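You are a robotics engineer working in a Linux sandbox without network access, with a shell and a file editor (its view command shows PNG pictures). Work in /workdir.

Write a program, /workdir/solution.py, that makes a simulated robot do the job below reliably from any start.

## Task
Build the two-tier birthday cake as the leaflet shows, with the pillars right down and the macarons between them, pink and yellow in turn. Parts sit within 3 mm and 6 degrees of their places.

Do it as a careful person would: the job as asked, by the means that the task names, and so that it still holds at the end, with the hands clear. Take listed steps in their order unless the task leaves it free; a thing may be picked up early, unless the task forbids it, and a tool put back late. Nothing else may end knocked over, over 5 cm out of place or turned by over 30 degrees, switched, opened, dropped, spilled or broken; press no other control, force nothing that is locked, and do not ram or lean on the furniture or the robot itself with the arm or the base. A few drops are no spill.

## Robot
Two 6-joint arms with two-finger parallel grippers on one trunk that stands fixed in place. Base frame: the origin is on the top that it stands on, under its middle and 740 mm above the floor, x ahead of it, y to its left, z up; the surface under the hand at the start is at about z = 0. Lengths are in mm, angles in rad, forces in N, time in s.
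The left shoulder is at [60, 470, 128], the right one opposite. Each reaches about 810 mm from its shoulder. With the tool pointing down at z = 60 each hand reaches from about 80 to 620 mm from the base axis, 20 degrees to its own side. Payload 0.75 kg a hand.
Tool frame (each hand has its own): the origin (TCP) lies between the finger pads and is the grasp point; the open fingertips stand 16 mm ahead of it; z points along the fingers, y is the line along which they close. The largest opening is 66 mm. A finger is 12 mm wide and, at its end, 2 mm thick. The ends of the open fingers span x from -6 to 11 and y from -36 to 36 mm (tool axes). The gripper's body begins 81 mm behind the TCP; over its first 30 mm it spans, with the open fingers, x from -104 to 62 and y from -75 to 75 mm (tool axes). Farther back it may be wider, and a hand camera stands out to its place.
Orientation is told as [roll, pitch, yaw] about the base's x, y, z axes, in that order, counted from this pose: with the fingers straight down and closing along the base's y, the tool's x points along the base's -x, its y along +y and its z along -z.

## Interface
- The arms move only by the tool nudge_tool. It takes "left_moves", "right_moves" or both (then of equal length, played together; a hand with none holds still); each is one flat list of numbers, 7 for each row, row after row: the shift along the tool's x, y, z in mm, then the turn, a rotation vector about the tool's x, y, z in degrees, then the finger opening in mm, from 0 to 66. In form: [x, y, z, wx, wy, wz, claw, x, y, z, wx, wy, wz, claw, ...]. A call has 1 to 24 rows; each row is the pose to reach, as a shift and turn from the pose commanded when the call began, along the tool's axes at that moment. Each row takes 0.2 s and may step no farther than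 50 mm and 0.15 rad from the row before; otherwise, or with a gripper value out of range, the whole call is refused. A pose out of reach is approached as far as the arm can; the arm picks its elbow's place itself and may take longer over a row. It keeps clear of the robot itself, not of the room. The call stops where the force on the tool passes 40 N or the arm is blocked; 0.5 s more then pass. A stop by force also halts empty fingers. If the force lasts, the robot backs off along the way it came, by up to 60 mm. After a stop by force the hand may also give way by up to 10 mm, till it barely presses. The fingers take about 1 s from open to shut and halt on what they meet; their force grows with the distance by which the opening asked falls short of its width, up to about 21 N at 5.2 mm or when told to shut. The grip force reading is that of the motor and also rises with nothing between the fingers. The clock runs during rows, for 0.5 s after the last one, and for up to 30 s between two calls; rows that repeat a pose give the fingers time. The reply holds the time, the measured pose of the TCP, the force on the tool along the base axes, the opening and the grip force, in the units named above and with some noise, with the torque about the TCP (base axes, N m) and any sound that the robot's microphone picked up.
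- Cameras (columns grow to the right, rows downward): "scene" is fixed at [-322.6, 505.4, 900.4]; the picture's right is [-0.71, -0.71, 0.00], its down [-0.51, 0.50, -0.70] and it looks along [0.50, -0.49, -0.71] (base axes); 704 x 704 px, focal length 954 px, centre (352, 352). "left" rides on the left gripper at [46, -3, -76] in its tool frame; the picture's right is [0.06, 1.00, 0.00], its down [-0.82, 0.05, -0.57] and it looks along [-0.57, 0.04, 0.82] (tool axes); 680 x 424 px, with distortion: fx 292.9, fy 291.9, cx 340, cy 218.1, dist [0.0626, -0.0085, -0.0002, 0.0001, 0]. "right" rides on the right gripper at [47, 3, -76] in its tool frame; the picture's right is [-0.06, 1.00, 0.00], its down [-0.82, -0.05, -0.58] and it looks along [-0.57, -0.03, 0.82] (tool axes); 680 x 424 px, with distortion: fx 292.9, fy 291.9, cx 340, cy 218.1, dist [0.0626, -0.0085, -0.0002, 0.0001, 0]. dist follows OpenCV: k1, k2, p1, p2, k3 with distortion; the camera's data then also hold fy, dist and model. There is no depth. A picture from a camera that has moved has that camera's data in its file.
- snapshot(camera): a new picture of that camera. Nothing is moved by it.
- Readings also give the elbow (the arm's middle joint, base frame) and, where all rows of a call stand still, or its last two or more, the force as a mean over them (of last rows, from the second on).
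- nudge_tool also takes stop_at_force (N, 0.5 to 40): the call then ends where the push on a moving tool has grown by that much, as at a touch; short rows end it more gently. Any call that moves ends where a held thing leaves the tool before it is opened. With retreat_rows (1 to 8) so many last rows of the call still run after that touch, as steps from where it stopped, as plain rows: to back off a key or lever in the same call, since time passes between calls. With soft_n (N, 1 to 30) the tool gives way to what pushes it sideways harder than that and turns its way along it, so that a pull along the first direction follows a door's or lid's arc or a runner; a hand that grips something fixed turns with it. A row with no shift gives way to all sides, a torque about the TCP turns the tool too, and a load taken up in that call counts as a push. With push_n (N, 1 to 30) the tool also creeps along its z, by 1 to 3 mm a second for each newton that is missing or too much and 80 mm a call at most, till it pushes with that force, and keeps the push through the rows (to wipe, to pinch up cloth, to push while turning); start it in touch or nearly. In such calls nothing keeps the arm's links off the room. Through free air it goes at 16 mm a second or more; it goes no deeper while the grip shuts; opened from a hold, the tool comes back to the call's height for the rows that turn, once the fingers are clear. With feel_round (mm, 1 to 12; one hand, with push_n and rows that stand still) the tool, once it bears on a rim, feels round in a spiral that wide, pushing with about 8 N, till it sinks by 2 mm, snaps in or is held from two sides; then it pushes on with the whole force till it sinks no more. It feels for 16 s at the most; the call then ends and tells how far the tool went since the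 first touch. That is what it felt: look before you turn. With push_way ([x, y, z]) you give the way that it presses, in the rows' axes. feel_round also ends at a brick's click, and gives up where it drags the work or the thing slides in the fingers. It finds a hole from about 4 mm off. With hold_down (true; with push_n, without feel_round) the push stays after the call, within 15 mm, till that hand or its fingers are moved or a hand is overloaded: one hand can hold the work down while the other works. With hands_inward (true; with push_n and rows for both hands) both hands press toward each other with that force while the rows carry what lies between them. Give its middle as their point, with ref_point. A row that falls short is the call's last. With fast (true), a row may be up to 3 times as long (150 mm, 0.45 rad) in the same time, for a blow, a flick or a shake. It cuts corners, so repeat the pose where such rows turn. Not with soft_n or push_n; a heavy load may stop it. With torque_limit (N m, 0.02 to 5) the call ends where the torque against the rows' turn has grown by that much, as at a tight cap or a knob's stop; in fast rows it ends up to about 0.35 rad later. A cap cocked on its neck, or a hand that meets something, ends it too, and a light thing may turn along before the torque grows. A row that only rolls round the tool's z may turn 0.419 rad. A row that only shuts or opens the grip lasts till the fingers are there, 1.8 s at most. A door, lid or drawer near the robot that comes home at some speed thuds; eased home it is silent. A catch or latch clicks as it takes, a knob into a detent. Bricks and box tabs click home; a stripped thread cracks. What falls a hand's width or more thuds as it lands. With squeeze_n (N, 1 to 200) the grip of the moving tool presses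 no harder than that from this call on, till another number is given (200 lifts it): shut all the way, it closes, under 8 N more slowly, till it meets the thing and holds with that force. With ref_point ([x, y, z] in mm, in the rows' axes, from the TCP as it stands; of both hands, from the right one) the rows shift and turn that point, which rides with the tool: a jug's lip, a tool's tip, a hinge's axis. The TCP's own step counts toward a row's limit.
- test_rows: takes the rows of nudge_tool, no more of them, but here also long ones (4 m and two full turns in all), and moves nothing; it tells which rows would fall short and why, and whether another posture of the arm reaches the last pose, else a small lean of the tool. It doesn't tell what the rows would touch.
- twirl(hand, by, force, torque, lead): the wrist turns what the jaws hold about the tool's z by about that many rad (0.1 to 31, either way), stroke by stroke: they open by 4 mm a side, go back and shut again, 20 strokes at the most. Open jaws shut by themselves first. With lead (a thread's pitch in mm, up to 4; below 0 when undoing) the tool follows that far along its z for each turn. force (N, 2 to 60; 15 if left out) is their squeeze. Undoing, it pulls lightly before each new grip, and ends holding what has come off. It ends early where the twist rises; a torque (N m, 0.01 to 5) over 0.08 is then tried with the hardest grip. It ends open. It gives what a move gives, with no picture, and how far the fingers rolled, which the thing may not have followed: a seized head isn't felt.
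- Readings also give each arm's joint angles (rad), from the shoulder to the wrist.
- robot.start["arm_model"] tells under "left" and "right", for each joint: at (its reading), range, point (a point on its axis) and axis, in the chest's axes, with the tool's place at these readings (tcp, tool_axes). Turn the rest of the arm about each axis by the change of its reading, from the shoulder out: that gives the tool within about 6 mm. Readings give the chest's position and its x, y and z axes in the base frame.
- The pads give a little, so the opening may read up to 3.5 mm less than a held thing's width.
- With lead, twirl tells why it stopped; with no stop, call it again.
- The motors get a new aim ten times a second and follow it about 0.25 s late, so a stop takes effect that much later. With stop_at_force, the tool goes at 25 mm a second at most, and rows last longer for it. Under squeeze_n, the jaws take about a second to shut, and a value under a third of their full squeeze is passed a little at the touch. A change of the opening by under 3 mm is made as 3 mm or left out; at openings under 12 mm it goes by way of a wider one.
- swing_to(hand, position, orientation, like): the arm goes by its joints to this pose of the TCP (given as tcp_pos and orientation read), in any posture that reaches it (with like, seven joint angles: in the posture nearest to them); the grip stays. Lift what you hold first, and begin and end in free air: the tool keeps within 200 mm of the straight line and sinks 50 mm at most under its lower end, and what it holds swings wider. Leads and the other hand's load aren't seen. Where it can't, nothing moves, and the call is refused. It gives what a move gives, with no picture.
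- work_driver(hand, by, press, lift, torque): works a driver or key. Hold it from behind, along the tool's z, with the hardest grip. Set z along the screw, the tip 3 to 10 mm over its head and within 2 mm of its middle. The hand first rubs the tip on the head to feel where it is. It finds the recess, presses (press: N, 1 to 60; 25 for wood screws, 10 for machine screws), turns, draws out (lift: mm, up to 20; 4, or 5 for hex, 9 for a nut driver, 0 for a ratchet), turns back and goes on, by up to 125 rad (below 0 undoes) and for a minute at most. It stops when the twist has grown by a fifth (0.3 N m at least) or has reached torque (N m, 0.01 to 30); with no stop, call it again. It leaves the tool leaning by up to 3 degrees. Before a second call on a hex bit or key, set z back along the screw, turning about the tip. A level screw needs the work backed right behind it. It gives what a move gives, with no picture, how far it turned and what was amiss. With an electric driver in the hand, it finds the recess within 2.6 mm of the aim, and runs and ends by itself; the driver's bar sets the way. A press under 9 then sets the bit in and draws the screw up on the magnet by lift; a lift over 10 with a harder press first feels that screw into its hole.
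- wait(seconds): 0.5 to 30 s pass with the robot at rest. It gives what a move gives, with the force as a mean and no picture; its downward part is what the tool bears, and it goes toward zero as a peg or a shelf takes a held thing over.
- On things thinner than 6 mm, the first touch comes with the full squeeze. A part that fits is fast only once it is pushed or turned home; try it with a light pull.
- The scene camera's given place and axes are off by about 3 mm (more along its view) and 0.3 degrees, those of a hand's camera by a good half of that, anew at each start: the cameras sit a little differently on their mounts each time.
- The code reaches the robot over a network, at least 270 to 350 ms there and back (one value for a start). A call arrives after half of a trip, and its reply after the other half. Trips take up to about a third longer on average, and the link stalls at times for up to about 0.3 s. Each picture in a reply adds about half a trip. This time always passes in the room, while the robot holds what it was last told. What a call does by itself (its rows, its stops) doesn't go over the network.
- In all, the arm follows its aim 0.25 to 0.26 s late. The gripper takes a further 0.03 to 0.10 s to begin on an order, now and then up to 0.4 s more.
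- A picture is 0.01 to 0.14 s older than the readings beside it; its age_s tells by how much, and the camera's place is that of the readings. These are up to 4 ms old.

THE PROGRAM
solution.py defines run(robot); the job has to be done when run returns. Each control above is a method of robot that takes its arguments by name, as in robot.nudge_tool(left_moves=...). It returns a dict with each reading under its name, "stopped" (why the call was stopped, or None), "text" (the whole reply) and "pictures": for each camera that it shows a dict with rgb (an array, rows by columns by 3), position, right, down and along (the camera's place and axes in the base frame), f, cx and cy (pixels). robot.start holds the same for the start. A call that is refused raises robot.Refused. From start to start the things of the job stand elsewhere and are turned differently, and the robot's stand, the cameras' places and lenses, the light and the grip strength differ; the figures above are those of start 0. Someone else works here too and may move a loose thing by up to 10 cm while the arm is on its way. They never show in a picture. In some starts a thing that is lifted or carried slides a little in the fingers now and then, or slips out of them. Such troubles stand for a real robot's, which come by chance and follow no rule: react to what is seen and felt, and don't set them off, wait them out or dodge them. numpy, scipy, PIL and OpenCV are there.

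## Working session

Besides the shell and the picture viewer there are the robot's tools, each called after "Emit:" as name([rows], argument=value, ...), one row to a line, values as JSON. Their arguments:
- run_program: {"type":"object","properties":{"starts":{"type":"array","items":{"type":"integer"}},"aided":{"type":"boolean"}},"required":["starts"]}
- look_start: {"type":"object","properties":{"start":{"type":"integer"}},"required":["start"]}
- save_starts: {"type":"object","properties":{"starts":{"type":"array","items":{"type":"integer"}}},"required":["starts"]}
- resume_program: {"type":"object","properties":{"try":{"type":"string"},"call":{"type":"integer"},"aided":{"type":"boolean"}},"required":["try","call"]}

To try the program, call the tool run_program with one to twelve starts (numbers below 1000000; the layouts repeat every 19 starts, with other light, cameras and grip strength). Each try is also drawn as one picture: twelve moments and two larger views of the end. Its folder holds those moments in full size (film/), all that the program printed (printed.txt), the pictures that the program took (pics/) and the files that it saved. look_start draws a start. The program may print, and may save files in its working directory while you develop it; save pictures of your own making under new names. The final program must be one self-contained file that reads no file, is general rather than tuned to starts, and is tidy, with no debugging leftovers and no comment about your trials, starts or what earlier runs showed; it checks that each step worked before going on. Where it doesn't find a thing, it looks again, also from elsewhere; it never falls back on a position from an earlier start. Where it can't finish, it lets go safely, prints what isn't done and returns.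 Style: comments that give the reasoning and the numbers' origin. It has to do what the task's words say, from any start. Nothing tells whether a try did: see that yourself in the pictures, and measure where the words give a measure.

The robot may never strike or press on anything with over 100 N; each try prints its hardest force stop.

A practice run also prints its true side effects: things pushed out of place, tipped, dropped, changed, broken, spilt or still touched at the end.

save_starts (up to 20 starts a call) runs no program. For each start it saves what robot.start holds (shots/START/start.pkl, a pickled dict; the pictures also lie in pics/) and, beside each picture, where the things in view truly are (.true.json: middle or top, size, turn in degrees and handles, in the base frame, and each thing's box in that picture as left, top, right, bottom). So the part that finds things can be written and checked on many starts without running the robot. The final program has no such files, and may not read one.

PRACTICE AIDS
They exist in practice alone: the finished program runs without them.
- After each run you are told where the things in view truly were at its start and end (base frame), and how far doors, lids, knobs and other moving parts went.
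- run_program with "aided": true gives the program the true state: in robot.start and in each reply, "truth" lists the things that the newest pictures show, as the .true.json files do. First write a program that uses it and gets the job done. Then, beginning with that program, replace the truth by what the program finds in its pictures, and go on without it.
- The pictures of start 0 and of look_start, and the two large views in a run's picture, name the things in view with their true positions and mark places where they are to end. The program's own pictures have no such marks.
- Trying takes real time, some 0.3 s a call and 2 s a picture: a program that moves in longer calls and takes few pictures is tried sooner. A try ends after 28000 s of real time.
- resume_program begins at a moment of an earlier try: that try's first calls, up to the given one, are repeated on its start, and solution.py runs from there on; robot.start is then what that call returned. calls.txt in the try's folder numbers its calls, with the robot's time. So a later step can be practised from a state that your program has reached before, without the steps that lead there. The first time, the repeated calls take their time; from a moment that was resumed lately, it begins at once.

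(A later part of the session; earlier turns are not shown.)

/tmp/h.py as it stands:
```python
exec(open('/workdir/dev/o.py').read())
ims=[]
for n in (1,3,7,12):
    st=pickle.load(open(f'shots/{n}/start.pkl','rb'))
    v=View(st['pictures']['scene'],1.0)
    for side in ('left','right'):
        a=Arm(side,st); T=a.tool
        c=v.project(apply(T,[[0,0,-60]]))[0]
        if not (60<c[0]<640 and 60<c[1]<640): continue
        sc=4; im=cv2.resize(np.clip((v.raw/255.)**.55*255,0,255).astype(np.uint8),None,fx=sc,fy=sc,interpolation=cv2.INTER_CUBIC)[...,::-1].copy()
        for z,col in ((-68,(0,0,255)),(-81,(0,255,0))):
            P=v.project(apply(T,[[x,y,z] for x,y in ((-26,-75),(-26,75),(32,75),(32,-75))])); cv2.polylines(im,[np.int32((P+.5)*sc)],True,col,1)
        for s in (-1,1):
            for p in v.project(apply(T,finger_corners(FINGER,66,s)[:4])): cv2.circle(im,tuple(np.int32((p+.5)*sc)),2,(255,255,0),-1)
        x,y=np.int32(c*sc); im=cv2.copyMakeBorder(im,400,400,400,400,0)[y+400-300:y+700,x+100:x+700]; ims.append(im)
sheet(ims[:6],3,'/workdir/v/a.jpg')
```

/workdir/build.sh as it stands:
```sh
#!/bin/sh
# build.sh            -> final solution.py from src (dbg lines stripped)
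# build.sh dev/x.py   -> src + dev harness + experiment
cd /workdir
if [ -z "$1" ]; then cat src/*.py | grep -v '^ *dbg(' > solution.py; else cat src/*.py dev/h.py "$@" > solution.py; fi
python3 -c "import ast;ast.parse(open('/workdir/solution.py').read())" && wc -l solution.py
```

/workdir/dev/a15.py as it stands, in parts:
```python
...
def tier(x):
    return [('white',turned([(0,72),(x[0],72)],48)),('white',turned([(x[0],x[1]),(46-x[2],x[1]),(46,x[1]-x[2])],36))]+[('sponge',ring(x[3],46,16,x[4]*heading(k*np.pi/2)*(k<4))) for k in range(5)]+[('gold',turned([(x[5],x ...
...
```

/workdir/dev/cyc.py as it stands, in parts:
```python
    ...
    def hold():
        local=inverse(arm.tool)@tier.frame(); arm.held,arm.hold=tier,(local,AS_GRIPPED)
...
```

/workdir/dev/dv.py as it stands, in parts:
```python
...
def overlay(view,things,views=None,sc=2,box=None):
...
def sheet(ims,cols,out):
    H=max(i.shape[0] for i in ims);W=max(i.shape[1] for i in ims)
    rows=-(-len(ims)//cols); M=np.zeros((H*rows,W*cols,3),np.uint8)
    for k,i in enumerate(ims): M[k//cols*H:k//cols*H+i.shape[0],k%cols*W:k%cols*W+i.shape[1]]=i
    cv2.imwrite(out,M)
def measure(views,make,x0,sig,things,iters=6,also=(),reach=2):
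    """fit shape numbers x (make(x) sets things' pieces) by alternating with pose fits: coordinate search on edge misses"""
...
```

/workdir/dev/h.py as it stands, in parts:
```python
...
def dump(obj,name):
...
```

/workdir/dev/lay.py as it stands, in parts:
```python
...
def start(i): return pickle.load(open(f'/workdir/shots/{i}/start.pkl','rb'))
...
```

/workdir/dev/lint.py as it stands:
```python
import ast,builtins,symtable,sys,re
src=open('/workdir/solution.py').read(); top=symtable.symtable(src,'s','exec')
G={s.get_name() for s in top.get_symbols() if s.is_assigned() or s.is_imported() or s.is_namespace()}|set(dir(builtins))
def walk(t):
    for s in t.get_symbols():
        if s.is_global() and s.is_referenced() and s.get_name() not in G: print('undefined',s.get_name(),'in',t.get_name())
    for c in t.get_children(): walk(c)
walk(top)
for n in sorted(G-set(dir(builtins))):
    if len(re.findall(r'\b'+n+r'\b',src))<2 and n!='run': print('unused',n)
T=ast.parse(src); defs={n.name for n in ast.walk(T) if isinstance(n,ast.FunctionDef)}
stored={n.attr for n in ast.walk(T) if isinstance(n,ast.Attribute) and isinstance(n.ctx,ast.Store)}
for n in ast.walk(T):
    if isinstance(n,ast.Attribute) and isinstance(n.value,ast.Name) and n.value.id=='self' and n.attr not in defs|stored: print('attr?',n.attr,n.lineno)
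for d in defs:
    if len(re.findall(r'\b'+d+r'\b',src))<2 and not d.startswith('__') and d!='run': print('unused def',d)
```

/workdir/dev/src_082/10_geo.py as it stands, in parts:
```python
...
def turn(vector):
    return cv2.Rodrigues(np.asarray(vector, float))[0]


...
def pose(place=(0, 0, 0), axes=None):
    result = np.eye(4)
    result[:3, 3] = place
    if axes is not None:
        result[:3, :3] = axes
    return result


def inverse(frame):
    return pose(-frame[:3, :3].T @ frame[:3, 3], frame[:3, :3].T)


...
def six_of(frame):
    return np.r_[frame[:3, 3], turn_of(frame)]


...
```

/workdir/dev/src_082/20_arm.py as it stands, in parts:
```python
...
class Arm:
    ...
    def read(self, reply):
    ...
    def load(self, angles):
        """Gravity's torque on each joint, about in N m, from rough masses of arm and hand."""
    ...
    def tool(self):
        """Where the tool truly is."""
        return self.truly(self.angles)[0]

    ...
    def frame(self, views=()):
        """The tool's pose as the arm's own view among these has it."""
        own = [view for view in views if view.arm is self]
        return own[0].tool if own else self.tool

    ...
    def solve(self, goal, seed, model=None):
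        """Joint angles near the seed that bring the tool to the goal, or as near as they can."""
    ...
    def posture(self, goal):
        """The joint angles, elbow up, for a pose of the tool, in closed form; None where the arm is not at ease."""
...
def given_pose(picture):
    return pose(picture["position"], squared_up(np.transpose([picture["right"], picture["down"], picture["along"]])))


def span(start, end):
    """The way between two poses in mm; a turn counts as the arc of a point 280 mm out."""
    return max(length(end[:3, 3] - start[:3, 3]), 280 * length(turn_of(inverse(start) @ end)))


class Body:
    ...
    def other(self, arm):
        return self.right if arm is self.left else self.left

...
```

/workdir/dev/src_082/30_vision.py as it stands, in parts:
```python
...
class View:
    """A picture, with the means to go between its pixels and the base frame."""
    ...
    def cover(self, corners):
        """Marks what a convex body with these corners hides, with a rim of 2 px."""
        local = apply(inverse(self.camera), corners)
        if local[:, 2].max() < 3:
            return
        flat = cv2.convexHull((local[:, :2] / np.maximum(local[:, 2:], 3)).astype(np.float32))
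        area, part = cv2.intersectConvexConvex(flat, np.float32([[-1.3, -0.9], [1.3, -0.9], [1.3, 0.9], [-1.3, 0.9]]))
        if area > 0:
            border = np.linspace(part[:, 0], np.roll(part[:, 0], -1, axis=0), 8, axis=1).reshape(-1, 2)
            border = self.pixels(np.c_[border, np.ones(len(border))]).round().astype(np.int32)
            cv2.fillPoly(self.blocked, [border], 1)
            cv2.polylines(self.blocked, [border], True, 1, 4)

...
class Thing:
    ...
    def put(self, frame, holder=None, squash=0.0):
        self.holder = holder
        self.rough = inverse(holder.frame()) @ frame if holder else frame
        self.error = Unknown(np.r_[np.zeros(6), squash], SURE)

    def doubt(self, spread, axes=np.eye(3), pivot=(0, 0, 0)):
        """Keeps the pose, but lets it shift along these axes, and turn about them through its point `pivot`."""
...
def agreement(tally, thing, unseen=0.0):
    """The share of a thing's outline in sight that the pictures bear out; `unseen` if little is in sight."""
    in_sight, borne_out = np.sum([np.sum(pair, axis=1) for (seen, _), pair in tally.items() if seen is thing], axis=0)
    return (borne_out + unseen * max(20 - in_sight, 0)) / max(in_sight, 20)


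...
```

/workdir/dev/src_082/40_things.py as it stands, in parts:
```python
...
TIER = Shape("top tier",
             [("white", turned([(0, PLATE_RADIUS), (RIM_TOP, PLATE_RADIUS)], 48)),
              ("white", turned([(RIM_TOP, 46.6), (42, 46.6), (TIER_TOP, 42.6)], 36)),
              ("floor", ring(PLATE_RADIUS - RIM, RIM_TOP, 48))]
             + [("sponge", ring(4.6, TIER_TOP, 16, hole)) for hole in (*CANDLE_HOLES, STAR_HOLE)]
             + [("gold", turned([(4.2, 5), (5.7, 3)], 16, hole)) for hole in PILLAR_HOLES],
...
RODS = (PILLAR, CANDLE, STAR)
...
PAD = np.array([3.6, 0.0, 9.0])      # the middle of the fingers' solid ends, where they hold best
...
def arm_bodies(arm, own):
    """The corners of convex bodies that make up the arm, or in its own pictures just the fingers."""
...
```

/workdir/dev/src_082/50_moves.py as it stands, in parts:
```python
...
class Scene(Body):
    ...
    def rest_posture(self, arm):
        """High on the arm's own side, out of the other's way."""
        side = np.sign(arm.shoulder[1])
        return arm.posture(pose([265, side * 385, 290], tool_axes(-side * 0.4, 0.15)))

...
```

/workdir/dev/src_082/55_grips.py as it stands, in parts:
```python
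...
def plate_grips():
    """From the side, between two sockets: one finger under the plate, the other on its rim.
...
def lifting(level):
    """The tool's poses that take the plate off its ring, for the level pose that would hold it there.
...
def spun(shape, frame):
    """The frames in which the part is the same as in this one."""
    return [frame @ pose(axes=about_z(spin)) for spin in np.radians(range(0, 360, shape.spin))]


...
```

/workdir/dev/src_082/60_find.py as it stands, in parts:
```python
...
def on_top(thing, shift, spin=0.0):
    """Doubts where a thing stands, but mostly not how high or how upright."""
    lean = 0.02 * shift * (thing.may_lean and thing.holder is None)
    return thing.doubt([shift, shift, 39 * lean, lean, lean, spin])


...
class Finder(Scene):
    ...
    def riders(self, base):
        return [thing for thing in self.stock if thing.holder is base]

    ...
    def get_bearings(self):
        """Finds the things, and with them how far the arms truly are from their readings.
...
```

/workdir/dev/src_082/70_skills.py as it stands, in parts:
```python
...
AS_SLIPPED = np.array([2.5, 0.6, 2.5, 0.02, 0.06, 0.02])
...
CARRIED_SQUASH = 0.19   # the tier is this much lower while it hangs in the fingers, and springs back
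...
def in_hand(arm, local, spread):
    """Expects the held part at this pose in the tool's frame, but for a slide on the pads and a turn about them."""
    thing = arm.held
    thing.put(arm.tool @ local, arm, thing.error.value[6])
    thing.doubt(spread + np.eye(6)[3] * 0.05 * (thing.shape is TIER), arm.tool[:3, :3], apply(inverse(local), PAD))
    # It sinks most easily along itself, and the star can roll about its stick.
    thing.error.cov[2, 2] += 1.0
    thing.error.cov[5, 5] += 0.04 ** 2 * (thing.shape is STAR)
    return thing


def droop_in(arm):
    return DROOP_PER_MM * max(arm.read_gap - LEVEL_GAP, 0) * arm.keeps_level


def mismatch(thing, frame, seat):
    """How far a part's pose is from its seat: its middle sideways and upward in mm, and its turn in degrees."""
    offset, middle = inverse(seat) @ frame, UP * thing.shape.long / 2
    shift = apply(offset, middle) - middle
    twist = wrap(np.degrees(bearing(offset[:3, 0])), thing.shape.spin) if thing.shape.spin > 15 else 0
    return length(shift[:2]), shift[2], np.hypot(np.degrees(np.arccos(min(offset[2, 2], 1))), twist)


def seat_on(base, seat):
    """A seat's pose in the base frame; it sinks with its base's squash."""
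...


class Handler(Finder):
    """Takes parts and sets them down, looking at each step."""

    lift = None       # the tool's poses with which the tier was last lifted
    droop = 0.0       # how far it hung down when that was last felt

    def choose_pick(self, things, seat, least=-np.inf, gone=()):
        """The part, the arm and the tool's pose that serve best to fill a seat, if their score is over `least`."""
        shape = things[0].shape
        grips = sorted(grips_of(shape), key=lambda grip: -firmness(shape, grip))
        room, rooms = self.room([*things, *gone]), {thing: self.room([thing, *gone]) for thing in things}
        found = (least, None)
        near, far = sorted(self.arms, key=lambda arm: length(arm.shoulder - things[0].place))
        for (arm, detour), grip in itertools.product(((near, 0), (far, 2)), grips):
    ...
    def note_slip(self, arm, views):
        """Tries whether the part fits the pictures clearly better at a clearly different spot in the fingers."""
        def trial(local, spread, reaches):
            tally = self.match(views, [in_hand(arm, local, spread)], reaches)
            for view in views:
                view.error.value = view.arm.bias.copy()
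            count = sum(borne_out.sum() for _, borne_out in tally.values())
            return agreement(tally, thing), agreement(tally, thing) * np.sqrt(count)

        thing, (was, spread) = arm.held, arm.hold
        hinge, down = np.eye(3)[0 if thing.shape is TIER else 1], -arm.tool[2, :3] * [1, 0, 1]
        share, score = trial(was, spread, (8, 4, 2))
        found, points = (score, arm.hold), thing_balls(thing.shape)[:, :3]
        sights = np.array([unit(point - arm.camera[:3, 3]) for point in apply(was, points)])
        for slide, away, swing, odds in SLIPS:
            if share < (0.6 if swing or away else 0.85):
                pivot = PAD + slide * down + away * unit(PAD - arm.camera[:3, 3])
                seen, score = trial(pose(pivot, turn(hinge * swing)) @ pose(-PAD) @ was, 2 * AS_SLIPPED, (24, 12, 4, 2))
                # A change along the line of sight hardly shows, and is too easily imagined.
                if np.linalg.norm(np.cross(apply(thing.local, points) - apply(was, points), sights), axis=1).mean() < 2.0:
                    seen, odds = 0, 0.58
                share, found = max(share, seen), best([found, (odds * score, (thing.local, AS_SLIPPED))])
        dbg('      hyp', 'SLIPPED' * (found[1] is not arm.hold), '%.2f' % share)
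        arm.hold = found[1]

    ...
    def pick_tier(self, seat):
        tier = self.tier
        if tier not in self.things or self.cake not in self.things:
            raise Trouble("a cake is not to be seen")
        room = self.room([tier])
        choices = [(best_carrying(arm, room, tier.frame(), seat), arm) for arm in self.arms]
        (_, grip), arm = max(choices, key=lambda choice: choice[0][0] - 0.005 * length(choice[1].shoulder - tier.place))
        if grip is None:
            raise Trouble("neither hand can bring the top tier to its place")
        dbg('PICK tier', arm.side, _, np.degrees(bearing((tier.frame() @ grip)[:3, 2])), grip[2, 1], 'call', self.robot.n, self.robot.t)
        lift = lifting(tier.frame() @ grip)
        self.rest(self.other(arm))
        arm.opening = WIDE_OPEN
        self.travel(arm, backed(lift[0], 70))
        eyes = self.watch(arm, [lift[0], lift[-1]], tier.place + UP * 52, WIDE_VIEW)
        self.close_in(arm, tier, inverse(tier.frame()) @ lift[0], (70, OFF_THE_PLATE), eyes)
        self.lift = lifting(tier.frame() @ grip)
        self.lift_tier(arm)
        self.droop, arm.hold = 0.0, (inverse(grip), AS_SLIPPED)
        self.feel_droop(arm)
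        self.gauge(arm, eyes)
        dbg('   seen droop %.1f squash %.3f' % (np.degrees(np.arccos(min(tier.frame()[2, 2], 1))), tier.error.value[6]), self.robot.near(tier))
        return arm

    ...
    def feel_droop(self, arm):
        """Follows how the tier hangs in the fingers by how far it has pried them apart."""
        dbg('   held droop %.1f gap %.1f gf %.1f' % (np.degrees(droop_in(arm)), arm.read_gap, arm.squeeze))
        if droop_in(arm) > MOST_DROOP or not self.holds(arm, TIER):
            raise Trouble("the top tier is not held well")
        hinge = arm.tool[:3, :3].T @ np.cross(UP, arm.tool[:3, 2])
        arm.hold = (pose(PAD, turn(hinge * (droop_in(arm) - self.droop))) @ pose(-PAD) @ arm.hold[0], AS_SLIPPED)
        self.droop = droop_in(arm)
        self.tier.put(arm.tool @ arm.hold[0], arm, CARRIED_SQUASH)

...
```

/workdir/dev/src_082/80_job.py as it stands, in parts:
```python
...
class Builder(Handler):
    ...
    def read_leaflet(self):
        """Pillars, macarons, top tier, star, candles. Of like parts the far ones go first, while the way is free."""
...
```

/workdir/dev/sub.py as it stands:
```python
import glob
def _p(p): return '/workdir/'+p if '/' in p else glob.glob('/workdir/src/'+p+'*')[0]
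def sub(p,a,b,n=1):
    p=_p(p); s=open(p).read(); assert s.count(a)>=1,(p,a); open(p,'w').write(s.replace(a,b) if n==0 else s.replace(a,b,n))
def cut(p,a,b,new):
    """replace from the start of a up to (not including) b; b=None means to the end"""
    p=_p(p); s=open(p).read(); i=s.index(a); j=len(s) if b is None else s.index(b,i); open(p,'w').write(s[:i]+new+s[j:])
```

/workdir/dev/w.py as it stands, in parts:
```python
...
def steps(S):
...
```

```bash
cd /workdir && cat dev/full.py; cat dev/dv.py | head -40; python3 - <<'EOF'
exec(open('/workdir/dev/sub.py').read())
sub('30_',"""        area, part = cv2.intersectConvexConvex(flat, np.float32([[-1.3, -0.9], [1.3, -0.9], [1.3, 0.9], [-1.3, 0.9]]))
        if area > 0:
""","""        field = np.float32([[-1.3, -0.9], [1.3, -0.9], [1.3, 0.9], [-1.3, 0.9]])
        area, part = cv2.intersectConvexConvex(flat, field)
        if area > 0:
            part = np.clip(part, field[0], field[2])      # with nearly parallel sides, OpenCV can give a corner far outside
""")
EOF
```

```text
SETBACKS=4
def run(robot):
    R=Spy(robot); S=Builder(R)
    try: S.build(); S.leave()
    except Exception: dbg(traceback.format_exc()); print(traceback.format_exc()[-500:])
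    dbg('END call',R.n,'t',R.t,keep(S))
"""dev helpers: load src modules, draw overlays"""
import sys,os,glob,pickle,json
import numpy as np, cv2
np.set_printoptions(suppress=True,linewidth=200,precision=2)
for f in sorted(glob.glob('/workdir/src/*.py')): exec(compile(open(f).read(),f,'exec'))
exec(open('/workdir/dev/h.py').read()); SAVE_FITS=False
def overlay(view,things,views=None,sc=2,box=None):
    im=cv2.resize(np.clip(view.rgb,0,255).astype(np.uint8),None,fx=sc,fy=sc,interpolation=cv2.INTER_CUBIC)[...,::-1].copy()
    for t in things:
        fr=t.drawn(views or [view]); pts,nr,num=outline(view,t.pieces,fr)
        if not len(pts): continue
        px=view.project(apply(fr,pts)); e,g=seek_edges(view,px,nr,np.array([t.pieces[n][0] for n in num]),2)
        for p,q,ok in zip(px,e,g):
            cv2.circle(im,tuple(int(v) for v in np.round((p+.5)*sc-.5)),1,(0,255,0) if ok and np.linalg.norm(p-q)<1.3 else (0,0,255),-1)
    if view.blocked.any():
        cs,_=cv2.findContours(cv2.resize(view.blocked,None,fx=sc,fy=sc,interpolation=cv2.INTER_NEAREST),cv2.RETR_LIST,cv2.CHAIN_APPROX_SIMPLE); cv2.drawContours(im,cs,-1,(255,255,0),1)
    if box: im=im[int(box[1]*sc):int(box[3]*sc),int(box[0]*sc):int(box[2]*sc)]
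    return im
def sheet(ims,cols,out):
    H=max(i.shape[0] for i in ims);W=max(i.shape[1] for i in ims)
    rows=-(-len(ims)//cols); M=np.zeros((H*rows,W*cols,3),np.uint8)
    for k,i in enumerate(ims): M[k//cols*H:k//cols*H+i.shape[0],k%cols*W:k%cols*W+i.shape[1]]=i
    cv2.imwrite(out,M)
def measure(views,make,x0,sig,things,iters=6,also=(),reach=2):
    """fit shape numbers x (make(x) sets things' pieces) by alternating with pose fits: coordinate search on edge misses"""
    from scipy.optimize import least_squares
    x=np.array(x0,float)
    for it in range(iters):
        make(x); M=[]
        for v in views:
            for t in things:
                fr=t.frame([v]); pts,nr,num=outline(v,t.pieces,fr)
                if len(pts)<5: continue
                e,g=seek_edges(v,v.project(apply(fr,pts)),nr,np.array([t.pieces[n][0] for n in num]),reach)
                # each point follows its two nearest corners (segment) 
                W=[]
                for p,n in zip(pts[g],num[g]):
                    C=t.pieces[n][1]; D=C-p; d=np.linalg.norm(D,axis=1)+1e-9; U=D/d[:,None]; G=U@U.T; G=G+1e-6*(d[:,None]+d[None]); a,b=np.unravel_index(G.argmin(),G.shape); W.append((n,a,b,d[a]/(d[a]+d[b])))
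                if W: M.append((v,t,W,nr[g],e[g]))
        us=[v.error for v in views]+[t.error for t in things]; 
```

Emit:
save_starts(starts=[154,135])

```text
shots/154: start.pkl, pics/000_scene.true.json, pics/000_right.true.json, pics/000_left.true.json
shots/135: start.pkl, pics/000_scene.true.json, pics/000_right.true.json, pics/000_left.true.json
```

```bash
cd /workdir && cat runs/082_start154/pics/478_left.json | tr -d ' \n'; echo; awk '$2<135' runs/082_start154/calls.txt | awk '{printf "%s:%s ", $1,substr($4,1,2)}'; echo; awk '$2>735 && $2<772' runs/082_start154/calls.txt | awk '{printf "%s:%s ", $1,substr($4,1,2)}'
```

```text
{"position":[230.1,125.6,330.1],"right":[0.9583,0.2859,-0.0082],"down":[0.1128,-0.3512,0.9295],"along":[0.2629,-0.8915,-0.3687],"f":292.9,"cx":340.0,"cy":218.1,"fy":291.9,"dist":[0.0626,-0.0085,-0.0002,0.0001,0],"model":"radial","age_s":0.05}
1:sw 2:sw 3:nu 4:nu 5:nu 6:sn 7:nu 8:sn 9:nu 10:sn 11:nu 12:sn 13:nu 14:sn 15:nu 16:nu 17:sn 18:nu 19:sn 20:nu 21:sn 22:nu 23:sn 24:nu 25:sn 26:nu 27:nu 28:sn 29:nu 30:sn 31:nu 32:sn 33:nu 34:sn 35:nu 36:sn 37:nu 38:sn 39:nu 40:nu 41:sn 42:nu 43:sn 44:nu 45:sn 46:nu 47:sn 48:nu 49:sn 50:nu 51:sn 
394:nu 395:sn 396:nu 397:nu 398:sn 399:nu 400:sn 401:nu 402:nu 403:nu 404:sn 405:sn 406:nu 407:sn 408:sn 409:nu 410:nu 411:nu 
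```

```bash
cd /workdir/dev && cat > rp.py <<'EOF'
"""offline replay of an unaided run's pictures"""
from dv import *
import dv
os.chdir('/tmp')
class Fake:
    def __init__(s,run,start):
        s.start=pickle.load(open(f'/workdir/shots/{start}/start.pkl','rb')); s.n=0; s.t=0; s.truth={}
        d=f'/workdir/runs/{run}_start{start}'
        fs=sorted(glob.glob(d+'/pics/*.png'),key=lambda f:int(os.path.basename(f).split('_')[0])); fs=[f for f in fs if not os.path.basename(f).startswith('000')]
        s.pics=dict(zip([int(l.split()[0]) for l in open(d+'/calls.txt') if 'snapshot' in l],fs))
    def pic(s,call):
        f=s.pics[call]; p=json.load(open(f[:-3]+'json')); p['rgb']=cv2.imread(f)[...,::-1].copy(); return p,f[:-4].split('_')[-1]
    def near(s,t): return ''
def place(S,call,gap=66):
    p,side=S.robot.pic(call); arm=getattr(S,side); tool=given_pose(p)@inverse(arm.mount)
    seed=arm.posture(tool); arm.angles=arm.solve(tool,seed if seed is not None else arm.angles,arm.chain); arm.gap=gap; return p,arm
def view(S,call,gap=66,worker=None):
    p,arm=place(S,call,gap); v=View(p,arm)
    for body in arm_bodies(arm,True)+([] if arm is worker else arm_bodies(S.other(arm),False)): v.cover(body)
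    return v
def bearings(run,start):
    S=Builder(Fake(run,start)); calls=sorted(S.robot.pics)
    def some(cs):
        out=[]
        for c in cs:
            for a in S.arms: a.angles=S.rest_posture(a)
            out.append(view(S,c))
        return out
    S.survey=lambda: some(calls[:10]); S.circle=lambda *a: some(calls[10:22]); dv.record=lambda *a:''
    S.get_bearings(); S.steps=S.read_leaflet(); return S
EOF
cat > r154.py <<'EOF'
from rp import *
S=bearings('082',154)
for t in S.things: print(t.shape.name,t.place)
for step in S.steps[:8]:
    part=[t for t in S.stock if t.shape is step.shape and t.holder is not S.cake][0]; part.put(seat_on(S.cake,step.seat),S.cake)
    if part not in S.things: S.things.append(part)
del S.survey,S.circle; fake=S.robot; S.robot=None; dump(S,'/tmp/s154.pkl')
EOF
time python3 r154.py
```

```text
fixtures [0. 0. 0.]
riser [ 382.83 -383.41    0.  ]
large cake [292.85 -89.42  -0.  ]
leaflet [568.82 -21.54   0.  ]
top tier [ 382.83 -383.41   50.  ]
candle block [402.32 172.3    0.  ]
candle [396.3  252.12   4.  ]
candle [399.38 212.18   4.  ]
candle [405.56 132.52   4.  ]
candle [408.62  92.62   4.  ]
pillar block [308.3 154.1  -0. ]
pillar [300.46 221.36   4.  ]
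pillar [305.54 176.66   4.  ]
pillar [310.51 131.99   4.  ]
pillar [315.67  87.16   4.  ]
star [455.6  -21.01   8.  ]
pink macaron [ 198.65 -380.74   -0.  ]
yellow macaron [ 358.84 -294.83    0.  ]
pink macaron [ 261.78 -255.89   -0.  ]
yellow macaron [ 284.14 -445.7     0.  ]
real	0m30.127s
user	0m32.077s
sys	0m0.240s
```

```bash
cd /workdir/dev && cat > r154b.py <<'EOF'
from rp import *
import dv
dv.record=lambda *a:''
S=load('/tmp/s154.pkl'); S.robot=Fake('082',154); arm=S.right; tier=S.tier
GAP=float(sys.argv[1]); ims=[]
def gauge(c,others=(),show=True):
    place(S,c+1); place(S,c,16.5); arm.read_gap=GAP
    views=[view(S,c,16.5,arm),view(S,c+1,66,arm)]
    was=arm.hold[0]; S.note_slip(arm,views); sl=arm.hold[0] is not was
    tally=S.measure(views,[in_hand(arm,*arm.hold),*others]); arm.hold=(tier.local,AS_SLIPPED)
    print(c,'SLIP'*sl,'hold',six_of(inverse(nominal)@tier.local)*[1,1,1,57,57,57],'sq %.2f'%tier.error.value[6],'tier',[round(agreement({k:p},tier),2) for k,p in tally.items() if k[0] is tier],
      'cake',[(round(agreement({k:p},S.cake),2),int(p[0].sum())) for k,p in tally.items() if k[0] is S.cake],S.cake.place,'mis',np.round(mismatch(tier,tier.frame(),seat_on(S.cake,S.steps[8].seat)),1))
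    if show: ims.extend(overlay(v,[tier,S.cake],views,2,(180,0,520,260)) for v in views)
# the pick
place(S,405); place(S,404); vs=[view(S,404,66,arm),view(S,405,66,arm)]; S.measure(vs,[on_top(tier,3,.03)])
place(S,408); place(S,407); vs=[view(S,407,66,arm),view(S,408,66,arm)]; S.measure(vs,[on_top(tier,1.5,.015)])
place(S,419,16.5)
grip=min((inverse(tier.frame())@st@g for g in plate_grips() for st in spun(TIER,tier.frame())),key=lambda g:span(lifting(tier.frame()@g)[-1],arm.tool))
print('grip miss',span(lifting(tier.frame()@grip)[-1],arm.tool)); nominal=inverse(grip)
arm.held=tier; arm.read_gap=GAP; S.droop=0; arm.hold=(nominal,AS_SLIPPED); S.feel_droop(arm)
gauge(419)
S.left.bias[:]=0
for c in (430,435,439,443,462,481):
    place(S,c,16.5)
    if c in (430,462,481): S.feel_droop(arm)
    marks=[rod.doubt([0.7,0.7,0.3,.01,.01,0]) for rod in S.riders(S.cake) if rod.shape in RODS]
    gauge(c,[on_top(S.cake,2.,.005),*marks],c in (430,443))
    for r in marks: r.error.value[:]=0
sheet(ims,2,'/tmp/m.png')
EOF
for g in 12 13 14; do python3 r154b.py $g; done
```

```text
grip miss 3.534834298796731
419  hold [ 0.94  2.82 -4.71  0.26  7.    3.09] sq 0.12 tier [np.float64(0.16), np.float64(0.62)] cake [] [292.85 -89.42  -0.  ] mis [311.1 -44.8  14.4]
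430  hold [ 1.67  1.42 -6.68 -0.09  7.26  1.03] sq 0.16 tier [np.float64(0.39), np.float64(0.94)] cake [(np.float64(0.55), 14), (np.float64(0.64), 36)] [293.11 -90.92  -0.  ] mis [ 3.5 22.5  4.7]
435  hold [ 2.11  1.43 -6.65  0.    7.04  1.03] sq 0.15 tier [np.float64(0.43), np.float64(0.94)] cake [(np.float64(0.0), 12), (np.float64(0.71), 28)] [293.35 -90.91  -0.  ] mis [ 1.5 11.   2.6]
439  hold [ 2.54  1.52 -6.66 -0.05  7.09  1.12] sq 0.15 tier [np.float64(0.45), np.float64(0.92)] cake [(np.float64(0.0), 11), (np.float64(0.7), 30)] [293.78 -91.17  -0.  ] mis [ 3.2 14.5  5.7]
443  hold [ 2.07  1.57 -6.83  0.02  7.12  1.1 ] sq 0.15 tier [np.float64(0.4), np.float64(0.91)] cake [(np.float64(0.0), 10), (np.float64(0.75), 28)] [293.39 -91.19  -0.  ] mis [3.2 5.6 6.1]
462  hold [ 1.39  1.47 -7.15 -0.09  7.47  1.21] sq 0.16 tier [np.float64(0.38), np.float64(0.94)] cake [(np.float64(0.25), 13), (np.float64(0.61), 36)] [293.09 -91.47  -0.  ] mis [ 5.8 23.4  5.7]
481  hold [ 1.19  2.12 -8.22  0.47  8.02  1.11] sq 0.15 tier [np.float64(0.26), np.float64(0.87)] cake [(np.float64(0.4), 11), (np.float64(0.65), 37)] [292.71 -91.26  -0.  ] mis [ 3.  22.2  6.6]
grip miss 3.534834298796731
419  hold [ 1.67  2.14 -8.83  1.62  8.4  -1.61] sq -0.02 tier [np.float64(0.26), np.float64(0.47)] cake [] [292.85 -89.42  -0.  ] mis [313.1 -48.2  19.1]
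430  hold [ 1.41  2.14 -9.23  1.25  8.36  0.16] sq 0.13 tier [np.float64(0.23), np.float64(0.72)] cake [(np.float64(0.5), 13), (np.float64(0.59), 37)] [293.34 -90.75  -0.  ] mis [ 3.3 20.2  3.2]
435  hold [ 2.19  1.61 -6.85  0.13  7.04  0.99] sq 0.15 tier [np.float64(0.36), np.float64(0.93)] cake [(np.float64(0.0), 11), (np.float64(0.69), 29)] [293.53 -90.99  -0.  ] mis [ 1.6 11.   2.6]
439  hold [ 2.48  1.5  -6.65 -0.04  7.07  1.13] sq 0.15 tier [np.float64(0.43), np.float64(0.92)] cake [(np.float64(0.0), 11), (np.float64(0.68), 31)] [293.77 -91.14  -0.  ] mis [ 3.2 14.5  5.7]
443  hold [ 2.18  1.4  -6.67 -0.05  7.04  1.05] sq 0.15 tier [np.float64(0.44), np.float64(0.92)] cake [(np.float64(0.0), 11), (np.float64(0.71), 28)] [293.4  -91.27  -0.  ] mis [3.1 5.5 6.1]
462  hold [ 1.36  1.75 -7.3   0.11  7.53  1.2 ] sq 0.16 tier [np.float64(0.39), np.float64(0.94)] cake [(np.float64(0.3), 13), (np.float64(0.62), 37)] [293.06 -91.35  -0.  ] mis [ 5.9 23.3  5.5]
481  hold [ 1.49  1.55 -8.07  0.04  7.73  1.2 ] sq 0.16 tier [np.float64(0.28), np.float64(0.95)] cake [(np.float64(0.4), 11), (np.float64(0.68), 37)] [292.81 -91.27  -0.  ] mis [ 2.7 22.4  7.1]
grip miss 3.534834298796731
419 SLIP hold [ 1.12  3.59 -7.66  1.85  8.79 -2.68] sq 0.00 tier [np.float64(0.22), np.float64(0.5)] cake [] [292.85 -89.42  -0.  ] mis [311.6 -47.4  20.3]
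430  hold [ 1.51  1.93 -6.54  0.08  7.24  0.85] sq 0.16 tier [np.float64(0.16), np.float64(0.94)] cake [(np.float64(0.55), 14), (np.float64(0.69), 36)] [293.13 -90.88  -0.  ] mis [ 3.8 22.6  4.5]
435  hold [ 2.25  1.41 -6.62 -0.03  7.09  1.01] sq 0.15 tier [np.float64(0.41), np.float64(0.94)] cake [(np.float64(0.0), 12), (np.float64(0.75), 28)] [293.42 -90.99  -0.  ] mis [ 1.5 11.1  2.7]
439  hold [ 2.47  1.51 -6.67 -0.06  7.09  1.14] sq 0.15 tier [np.float64(0.44), np.float64(0.92)] cake [(np.float64(0.0), 11), (np.float64(0.7), 30)] [293.76 -91.15  -0.  ] mis [ 3.2 14.5  5.7]
443  hold [ 2.18  1.42 -6.67 -0.04  7.07  1.07] sq 0.15 tier [np.float64(0.44), np.float64(0.92)] cake [(np.float64(0.0), 11), (np.float64(0.71), 28)] [293.4  -91.27  -0.  ] mis [3.2 5.6 6.1]
462  hold [ 1.31  1.76 -7.34  0.11  7.55  1.2 ] sq 0.16 tier [np.float64(0.38), np.float64(0.94)] cake [(np.float64(0.3), 13), (np.float64(0.62), 37)] [293.02 -91.34  -0.  ] mis [ 5.9 23.3  5.5]
481  hold [ 1.18  2.03 -7.95  0.22  7.85  1.14] sq 0.16 tier [np.float64(0.3), np.float64(0.95)] cake [(np.float64(0.35), 11), (np.float64(0.67), 36)] [292.69 -91.22  -0.  ] mis [ 3.  22.4  6.9]
```

```bash
cd /workdir/dev && sed -i 's/in (430,443))/in (430,))/' r154b.py && for g in 11 11.5 12.5 13.5 14.5 13; do echo gap $g; python3 r154b.py $g | sed 's/np.float64//g' | cut -c1-100 | sed -n '2,3p;6p'; done
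```

```text
gap 11
419 SLIP hold [ 2.16  2.91 -1.39 -1.14  4.69  9.43] sq 0.05 tier [(0.31), (0.21)] cake [] [292.85 -8
430  hold [ 0.84  2.06 -4.2  -0.35  7.19  1.39] sq 0.16 tier [(0.08), (0.88)] cake [((0.5), 14), ((0
443  hold [ 2.18  1.4  -6.66 -0.05  7.07  1.07] sq 0.15 tier [(0.43), (0.92)] cake [((0.0), 11), ((0
gap 11.5
419 SLIP hold [ 2.98  1.96 -6.13  0.91  7.45  3.16] sq -0.02 tier [(0.19), (0.45)] cake [] [292.85 -
430  hold [ 1.82  1.44 -6.7  -0.06  7.22  1.07] sq 0.16 tier [(0.41), (0.94)] cake [((0.5), 13), ((0
443  hold [ 2.21  1.45 -6.73 -0.06  7.11  1.08] sq 0.15 tier [(0.45), (0.91)] cake [((0.0), 10), ((0
gap 12.5
419  hold [ 1.19  2.84 -4.12  0.42  6.91  3.02] sq 0.14 tier [(0.22), (0.65)] cake [] [292.85 -89.42
430  hold [ 1.67  1.43 -6.65 -0.09  7.26  1.02] sq 0.16 tier [(0.38), (0.94)] cake [((0.55), 14), ((
443  hold [ 2.24  1.43 -6.73 -0.09  7.13  1.11] sq 0.15 tier [(0.45), (0.91)] cake [((0.0), 10), ((0
gap 13.5
419  hold [ 2.28  0.66 -8.33  1.51  8.36 -1.28] sq -0.04 tier [(0.26), (0.41)] cake [] [292.85 -89.4
430  hold [ 1.    1.2  -9.04  1.54  8.1   0.42] sq 0.12 tier [(0.28), (0.63)] cake [((0.5), 14), ((0
443  hold [  2.69   0.12 -11.44   1.83   5.13   0.31] sq -0.00 tier [(0.36), (0.56)] cake [((0.0), 1
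gap 14.5
419 SLIP hold [ 1.69  2.06 -7.76  2.19  8.95 -3.61] sq -0.04 tier [(0.3), (0.48)] cake [] [292.85 -8
430  hold [ 0.82  0.85 -9.35  1.88  8.44 -0.21] sq 0.12 tier [(0.33), (0.55)] cake [((0.5), 14), ((0
443  hold [  2.66   0.34 -12.27   2.34   5.32  -0.25] sq -0.02 tier [(0.31), (0.51)] cake [((0.0), 1
gap 13
419  hold [ 1.67  2.14 -8.83  1.62  8.4  -1.61] sq -0.02 tier [(0.26), (0.47)] cake [] [292.85 -89.4
430  hold [ 1.41  2.14 -9.23  1.25  8.36  0.16] sq 0.13 tier [(0.23), (0.72)] cake [((0.5), 13), ((0
443  hold [ 2.18  1.4  -6.67 -0.05  7.04  1.05] sq 0.15 tier [(0.44), (0.92)] cake [((0.0), 11), ((0
```

View /tmp/m.png

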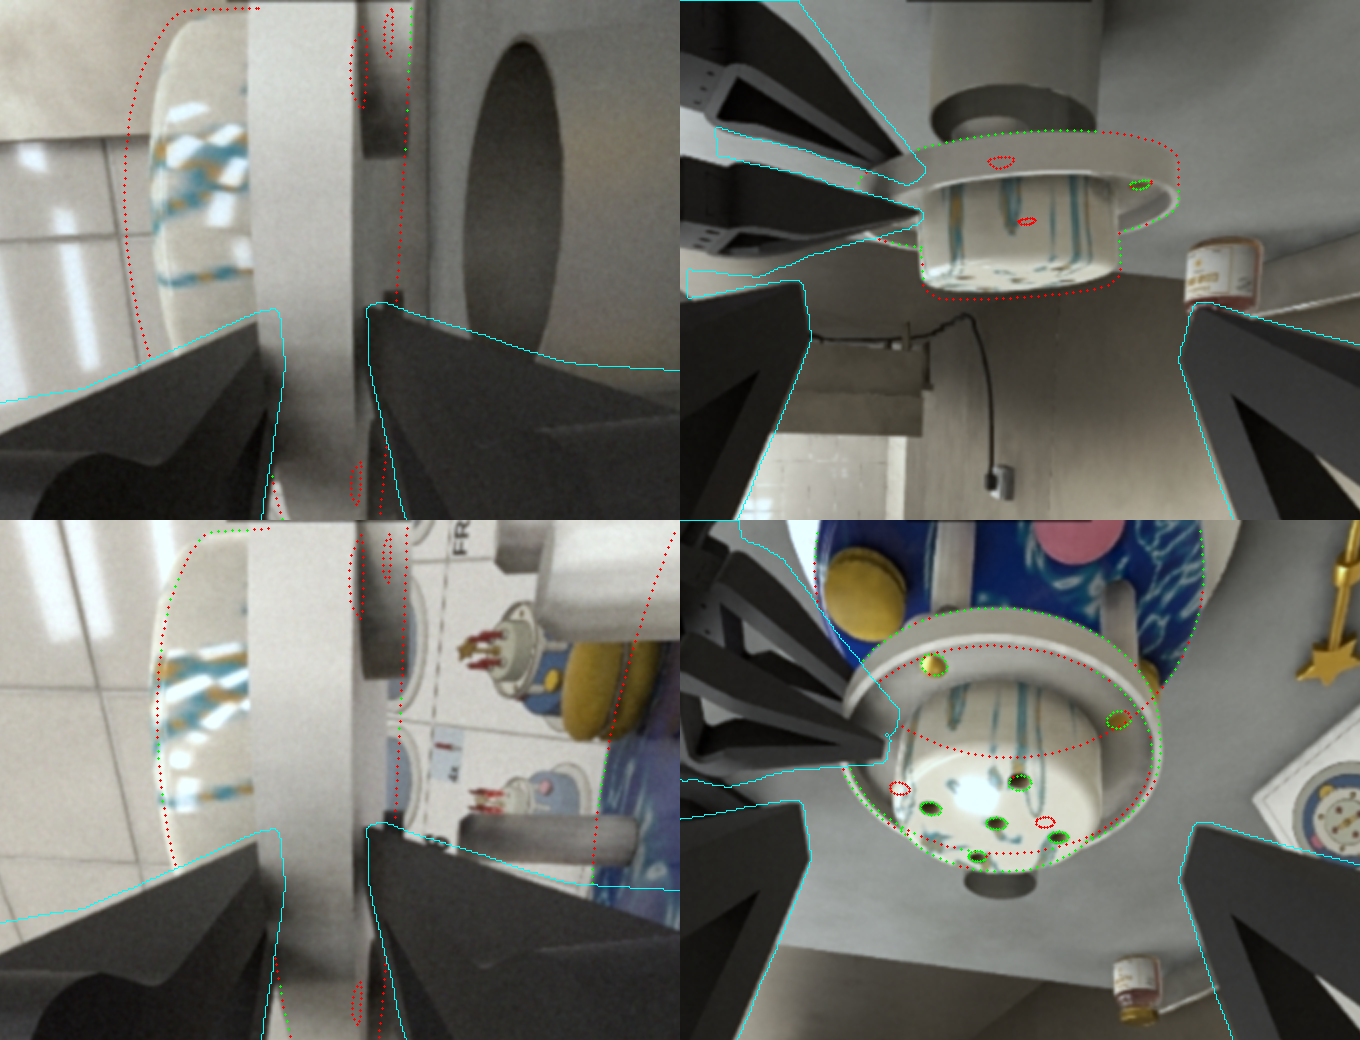

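```bash
cd /workdir && grep -n "def in_hand" -A14 src/70_skills.py && grep -n "self.droop\|CARRIED_SQUASH" src/*.py && grep -n "def feel_droop" -A12 src/70_skills.py && python3 - <<'EOF'
exec(open('/workdir/dev/sub.py').read())
sub('70_',"    thing.put(arm.tool @ local, arm, thing.error.value[6])\n","    thing.put(arm.tool @ local, arm, CARRIED_SQUASH * arm.keeps_level)\n")
sub('70_',"""    droop = 0.0       # how far it hung down when that was last felt
""","""    felt = None       # its pose in the tool's frame as the grip alone tells it
    droop = 0.0       # how far it hung down when that was last felt
""")
sub('70_',"""        hinge, down = np.eye(3)[0 if thing.shape is TIER else 1], -arm.tool[2, :3] * [1, 0, 1]
""","""        # The tier, white on a white wall, is easily mistaken; so that no mistake is handed on, guesses start afresh.
        start, down = self.felt if thing.shape is TIER else was, -arm.tool[2, :3] * [1, 0, 1]
""")
sub('70_',"trial(pose(pivot, turn(hinge * swing)) @ pose(-PAD) @ was, 2 * AS_SLIPPED","trial(pose(pivot, turn([0, swing, 0])) @ pose(-PAD) @ start, 2 * AS_SLIPPED")
sub('70_',"self.droop, arm.hold = 0.0, (inverse(grip), AS_SLIPPED)","self.felt, self.droop, arm.hold = inverse(grip), 0.0, (inverse(grip), AS_SLIPPED)")
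sub('70_',"""        arm.hold = (pose(PAD, turn(hinge * (droop_in(arm) - self.droop))) @ pose(-PAD) @ arm.hold[0], AS_SLIPPED)
        self.droop = droop_in(arm)
""","""        sinking = pose(PAD, turn(hinge * (droop_in(arm) - self.droop))) @ pose(-PAD)
        self.felt, self.droop, arm.hold = sinking @ self.felt, droop_in(arm), (sinking @ arm.hold[0], AS_SLIPPED)
""")
sub('dev/r154b.py',"S.droop=0;","S.droop=0; S.felt=nominal;")
EOF
cd dev; for g in 11 11.5 12 12.5 13 13.5 14 14.5; do (python3 r154b.py $g | sed 's/np.float64//g' | cut -c1-88 | sed -n '2,3p;6p' | sed "s/^/$g /" > /tmp/o$g.txt) & done; wait; cat /tmp/o1[1-4]*.txt; nproc
```

```text
22:def in_hand(arm, local, spread):
23-    """Expects the held part at this pose in the tool's frame, but for a slide on the pads and a turn about them."""
24-    thing = arm.held
25-    thing.put(arm.tool @ local, arm, thing.error.value[6])
26-    thing.doubt(spread + np.eye(6)[3] * 0.05 * (thing.shape is TIER), arm.tool[:3, :3], apply(inverse(local), PAD))
27-    # It sinks most easily along itself, and the star can roll about its stick.
28-    thing.error.cov[2, 2] += 1.0
29-    thing.error.cov[5, 5] += 0.04 ** 2 * (thing.shape is STAR)
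30-    return thing
31-
32-
33-def droop_in(arm):
34-    return DROOP_PER_MM * max(arm.read_gap - LEVEL_GAP, 0) * arm.keeps_level
35-
36-
src/70_skills.py:14:CARRIED_SQUASH = 0.19   # the tier is this much lower while it hangs in the fingers, and springs back
src/70_skills.py:211:        self.droop, arm.hold = 0.0, (inverse(grip), AS_SLIPPED)
src/70_skills.py:243:        arm.hold = (pose(PAD, turn(hinge * (droop_in(arm) - self.droop))) @ pose(-PAD) @ arm.hold[0], AS_SLIPPED)
src/70_skills.py:244:        self.droop = droop_in(arm)
src/70_skills.py:245:        self.tier.put(arm.tool @ arm.hold[0], arm, CARRIED_SQUASH)
src/70_skills.py:328:            self.carry(arm, *high_way(arm.tool, tool_at(shape.spike + HOVER), self.droop))
237:    def feel_droop(self, arm):
238-        """Follows how the tier hangs in the fingers by how far it has pried them apart."""
239-        dbg('   held droop %.1f gap %.1f gf %.1f' % (np.degrees(droop_in(arm)), arm.read_gap, arm.squeeze))
240-        if droop_in(arm) > MOST_DROOP or not self.holds(arm, TIER):
241-            raise Trouble("the top tier is not held well")
242-        hinge = arm.tool[:3, :3].T @ np.cross(UP, arm.tool[:3, 2])
243-        arm.hold = (pose(PAD, turn(hinge * (droop_in(arm) - self.droop))) @ pose(-PAD) @ arm.hold[0], AS_SLIPPED)
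244-        self.droop = droop_in(arm)
245-        self.tier.put(arm.tool @ arm.hold[0], arm, CARRIED_SQUASH)
246-
247-    def carry(self, arm, *corners):
248-        """Moves the tier a short way at a time, so that it is felt in time if it sags."""
249-        for corner in corners:
11.5 419 SLIP hold [ 2.44  1.44 -5.41  0.03  6.72  4.66] sq 0.18 tier [(0.24), (0.69)] cake [
11.5 430  hold [ 1.73  1.44 -6.72 -0.08  7.2   1.12] sq 0.16 tier [(0.42), (0.93)] cake [((0.
11.5 443  hold [ 2.22  1.41 -6.63 -0.05  7.08  1.07] sq 0.15 tier [(0.44), (0.91)] cake [((0.
11 419 SLIP hold [ 1.59  1.85 -2.51 -1.3   5.06  8.98] sq 0.27 tier [(0.41), (0.56)] cake [
11 430  hold [ 1.37  0.87 -6.02 -0.28  7.18  1.29] sq 0.16 tier [(0.01), (0.92)] cake [((0.
11 443  hold [ 2.    1.63 -6.79  0.05  7.13  1.1 ] sq 0.16 tier [(0.38), (0.91)] cake [((0.
12.5 419  hold [ 1.57  1.46 -5.81 -0.02  6.89  3.33] sq 0.18 tier [(0.28), (0.71)] cake [] [2
12.5 430  hold [ 1.72  1.43 -6.72 -0.09  7.22  1.08] sq 0.16 tier [(0.42), (0.94)] cake [((0.
12.5 443  hold [ 2.22  1.41 -6.63 -0.05  7.09  1.07] sq 0.15 tier [(0.43), (0.91)] cake [((0.
12 419  hold [ 0.69  2.99 -4.92 -0.    5.94  4.24] sq 0.19 tier [(0.24), (0.32)] cake [] [2
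12 430  hold [ 1.62  1.44 -6.73 -0.07  7.19  1.07] sq 0.16 tier [(0.41), (0.94)] cake [((0.
12 443  hold [ 2.21  1.5  -6.74 -0.04  7.14  1.11] sq 0.16 tier [(0.44), (0.91)] cake [((0.
13.5 419  hold [ 1.9   0.58 -7.8   0.64  7.73 -0.85] sq 0.12 tier [(0.14), (0.69)] cake [] [2
13.5 430  hold [ 1.58  1.56 -6.82 -0.06  7.18  0.97] sq 0.15 tier [(0.24), (0.93)] cake [((0.
13.5 443  hold [ 2.23  1.43 -6.62 -0.04  7.09  1.08] sq 0.15 tier [(0.42), (0.91)] cake [((0.
13 419  hold [ 1.59 -0.02 -9.29  1.07  8.28 -1.98] sq 0.11 tier [(0.38), (0.68)] cake [] [2
13 430  hold [ 1.54  1.69 -6.93 -0.    7.16  0.94] sq 0.15 tier [(0.21), (0.92)] cake [((0.
13 443  hold [ 1.92  1.58 -6.76  0.05  7.08  1.07] sq 0.16 tier [(0.39), (0.91)] cake [((0.
14.5 419  hold [-2.25 -1.23 -8.72  0.09 10.68 -0.93] sq 0.18 tier [(0.48), (0.33)] cake [] [2
14.5 430 SLIP hold [ 1.71  1.47 -6.74 -0.08  7.2   1.02] sq 0.16 tier [(0.42), (0.93)] cake [
14.5 443  hold [ 2.2   1.42 -6.65 -0.06  7.12  1.07] sq 0.15 tier [(0.41), (0.91)] cake [((0.
14 419 SLIP hold [ 2.17  1.66 -5.57  0.19  7.09  2.37] sq 0.17 tier [(0.27), (0.72)] cake [
14 430  hold [ 1.76  1.44 -6.7  -0.09  7.23  1.05] sq 0.16 tier [(0.41), (0.93)] cake [((0.
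14 443  hold [ 2.01  1.57 -6.72  0.03  7.08  1.08] sq 0.16 tier [(0.41), (0.91)] cake [((0.
2
```

```bash
cd /workdir && ./build.sh && python3 dev/lint.py; grep -c "dbg\|truth\|open(" solution.py; wc -l solution.py; diff dev/solution_082.py solution.py
```

```text
2187 solution.py
0
2187 solution.py
510c510,511
<         area, part = cv2.intersectConvexConvex(flat, np.float32([[-1.3, -0.9], [1.3, -0.9], [1.3, 0.9], [-1.3, 0.9]]))
---
>         field = np.float32([[-1.3, -0.9], [1.3, -0.9], [1.3, 0.9], [-1.3, 0.9]])
>         area, part = cv2.intersectConvexConvex(flat, field)
511a513
>             part = np.clip(part, field[0], field[2])      # with nearly parallel sides, OpenCV can give a corner far outside
1657c1659
<     thing.put(arm.tool @ local, arm, thing.error.value[6])
---
>     thing.put(arm.tool @ local, arm, CARRIED_SQUASH * arm.keeps_level)
1685a1688
>     felt = None       # its pose in the tool's frame as the grip alone tells it
1776c1779,1780
<         hinge, down = np.eye(3)[0 if thing.shape is TIER else 1], -arm.tool[2, :3] * [1, 0, 1]
---
>         # The tier, white on a white wall, is easily mistaken; so that no mistake is handed on, guesses start afresh.
>         start, down = self.felt if thing.shape is TIER else was, -arm.tool[2, :3] * [1, 0, 1]
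1783c1787
<                 seen, score = trial(pose(pivot, turn(hinge * swing)) @ pose(-PAD) @ was, 2 * AS_SLIPPED, (24, 12, 4, 2))
---
>                 seen, score = trial(pose(pivot, turn([0, swing, 0])) @ pose(-PAD) @ start, 2 * AS_SLIPPED, (24, 12, 4, 2))
1835c1839
<         self.droop, arm.hold = 0.0, (inverse(grip), AS_SLIPPED)
---
>         self.felt, self.droop, arm.hold = inverse(grip), 0.0, (inverse(grip), AS_SLIPPED)
1865,1866c1869,1870
<         arm.hold = (pose(PAD, turn(hinge * (droop_in(arm) - self.droop))) @ pose(-PAD) @ arm.hold[0], AS_SLIPPED)
<         self.droop = droop_in(arm)
---
>         sinking = pose(PAD, turn(hinge * (droop_in(arm) - self.droop))) @ pose(-PAD)
>         self.felt, self.droop, arm.hold = sinking @ self.felt, droop_in(arm), (sinking @ arm.hold[0], AS_SLIPPED)
```

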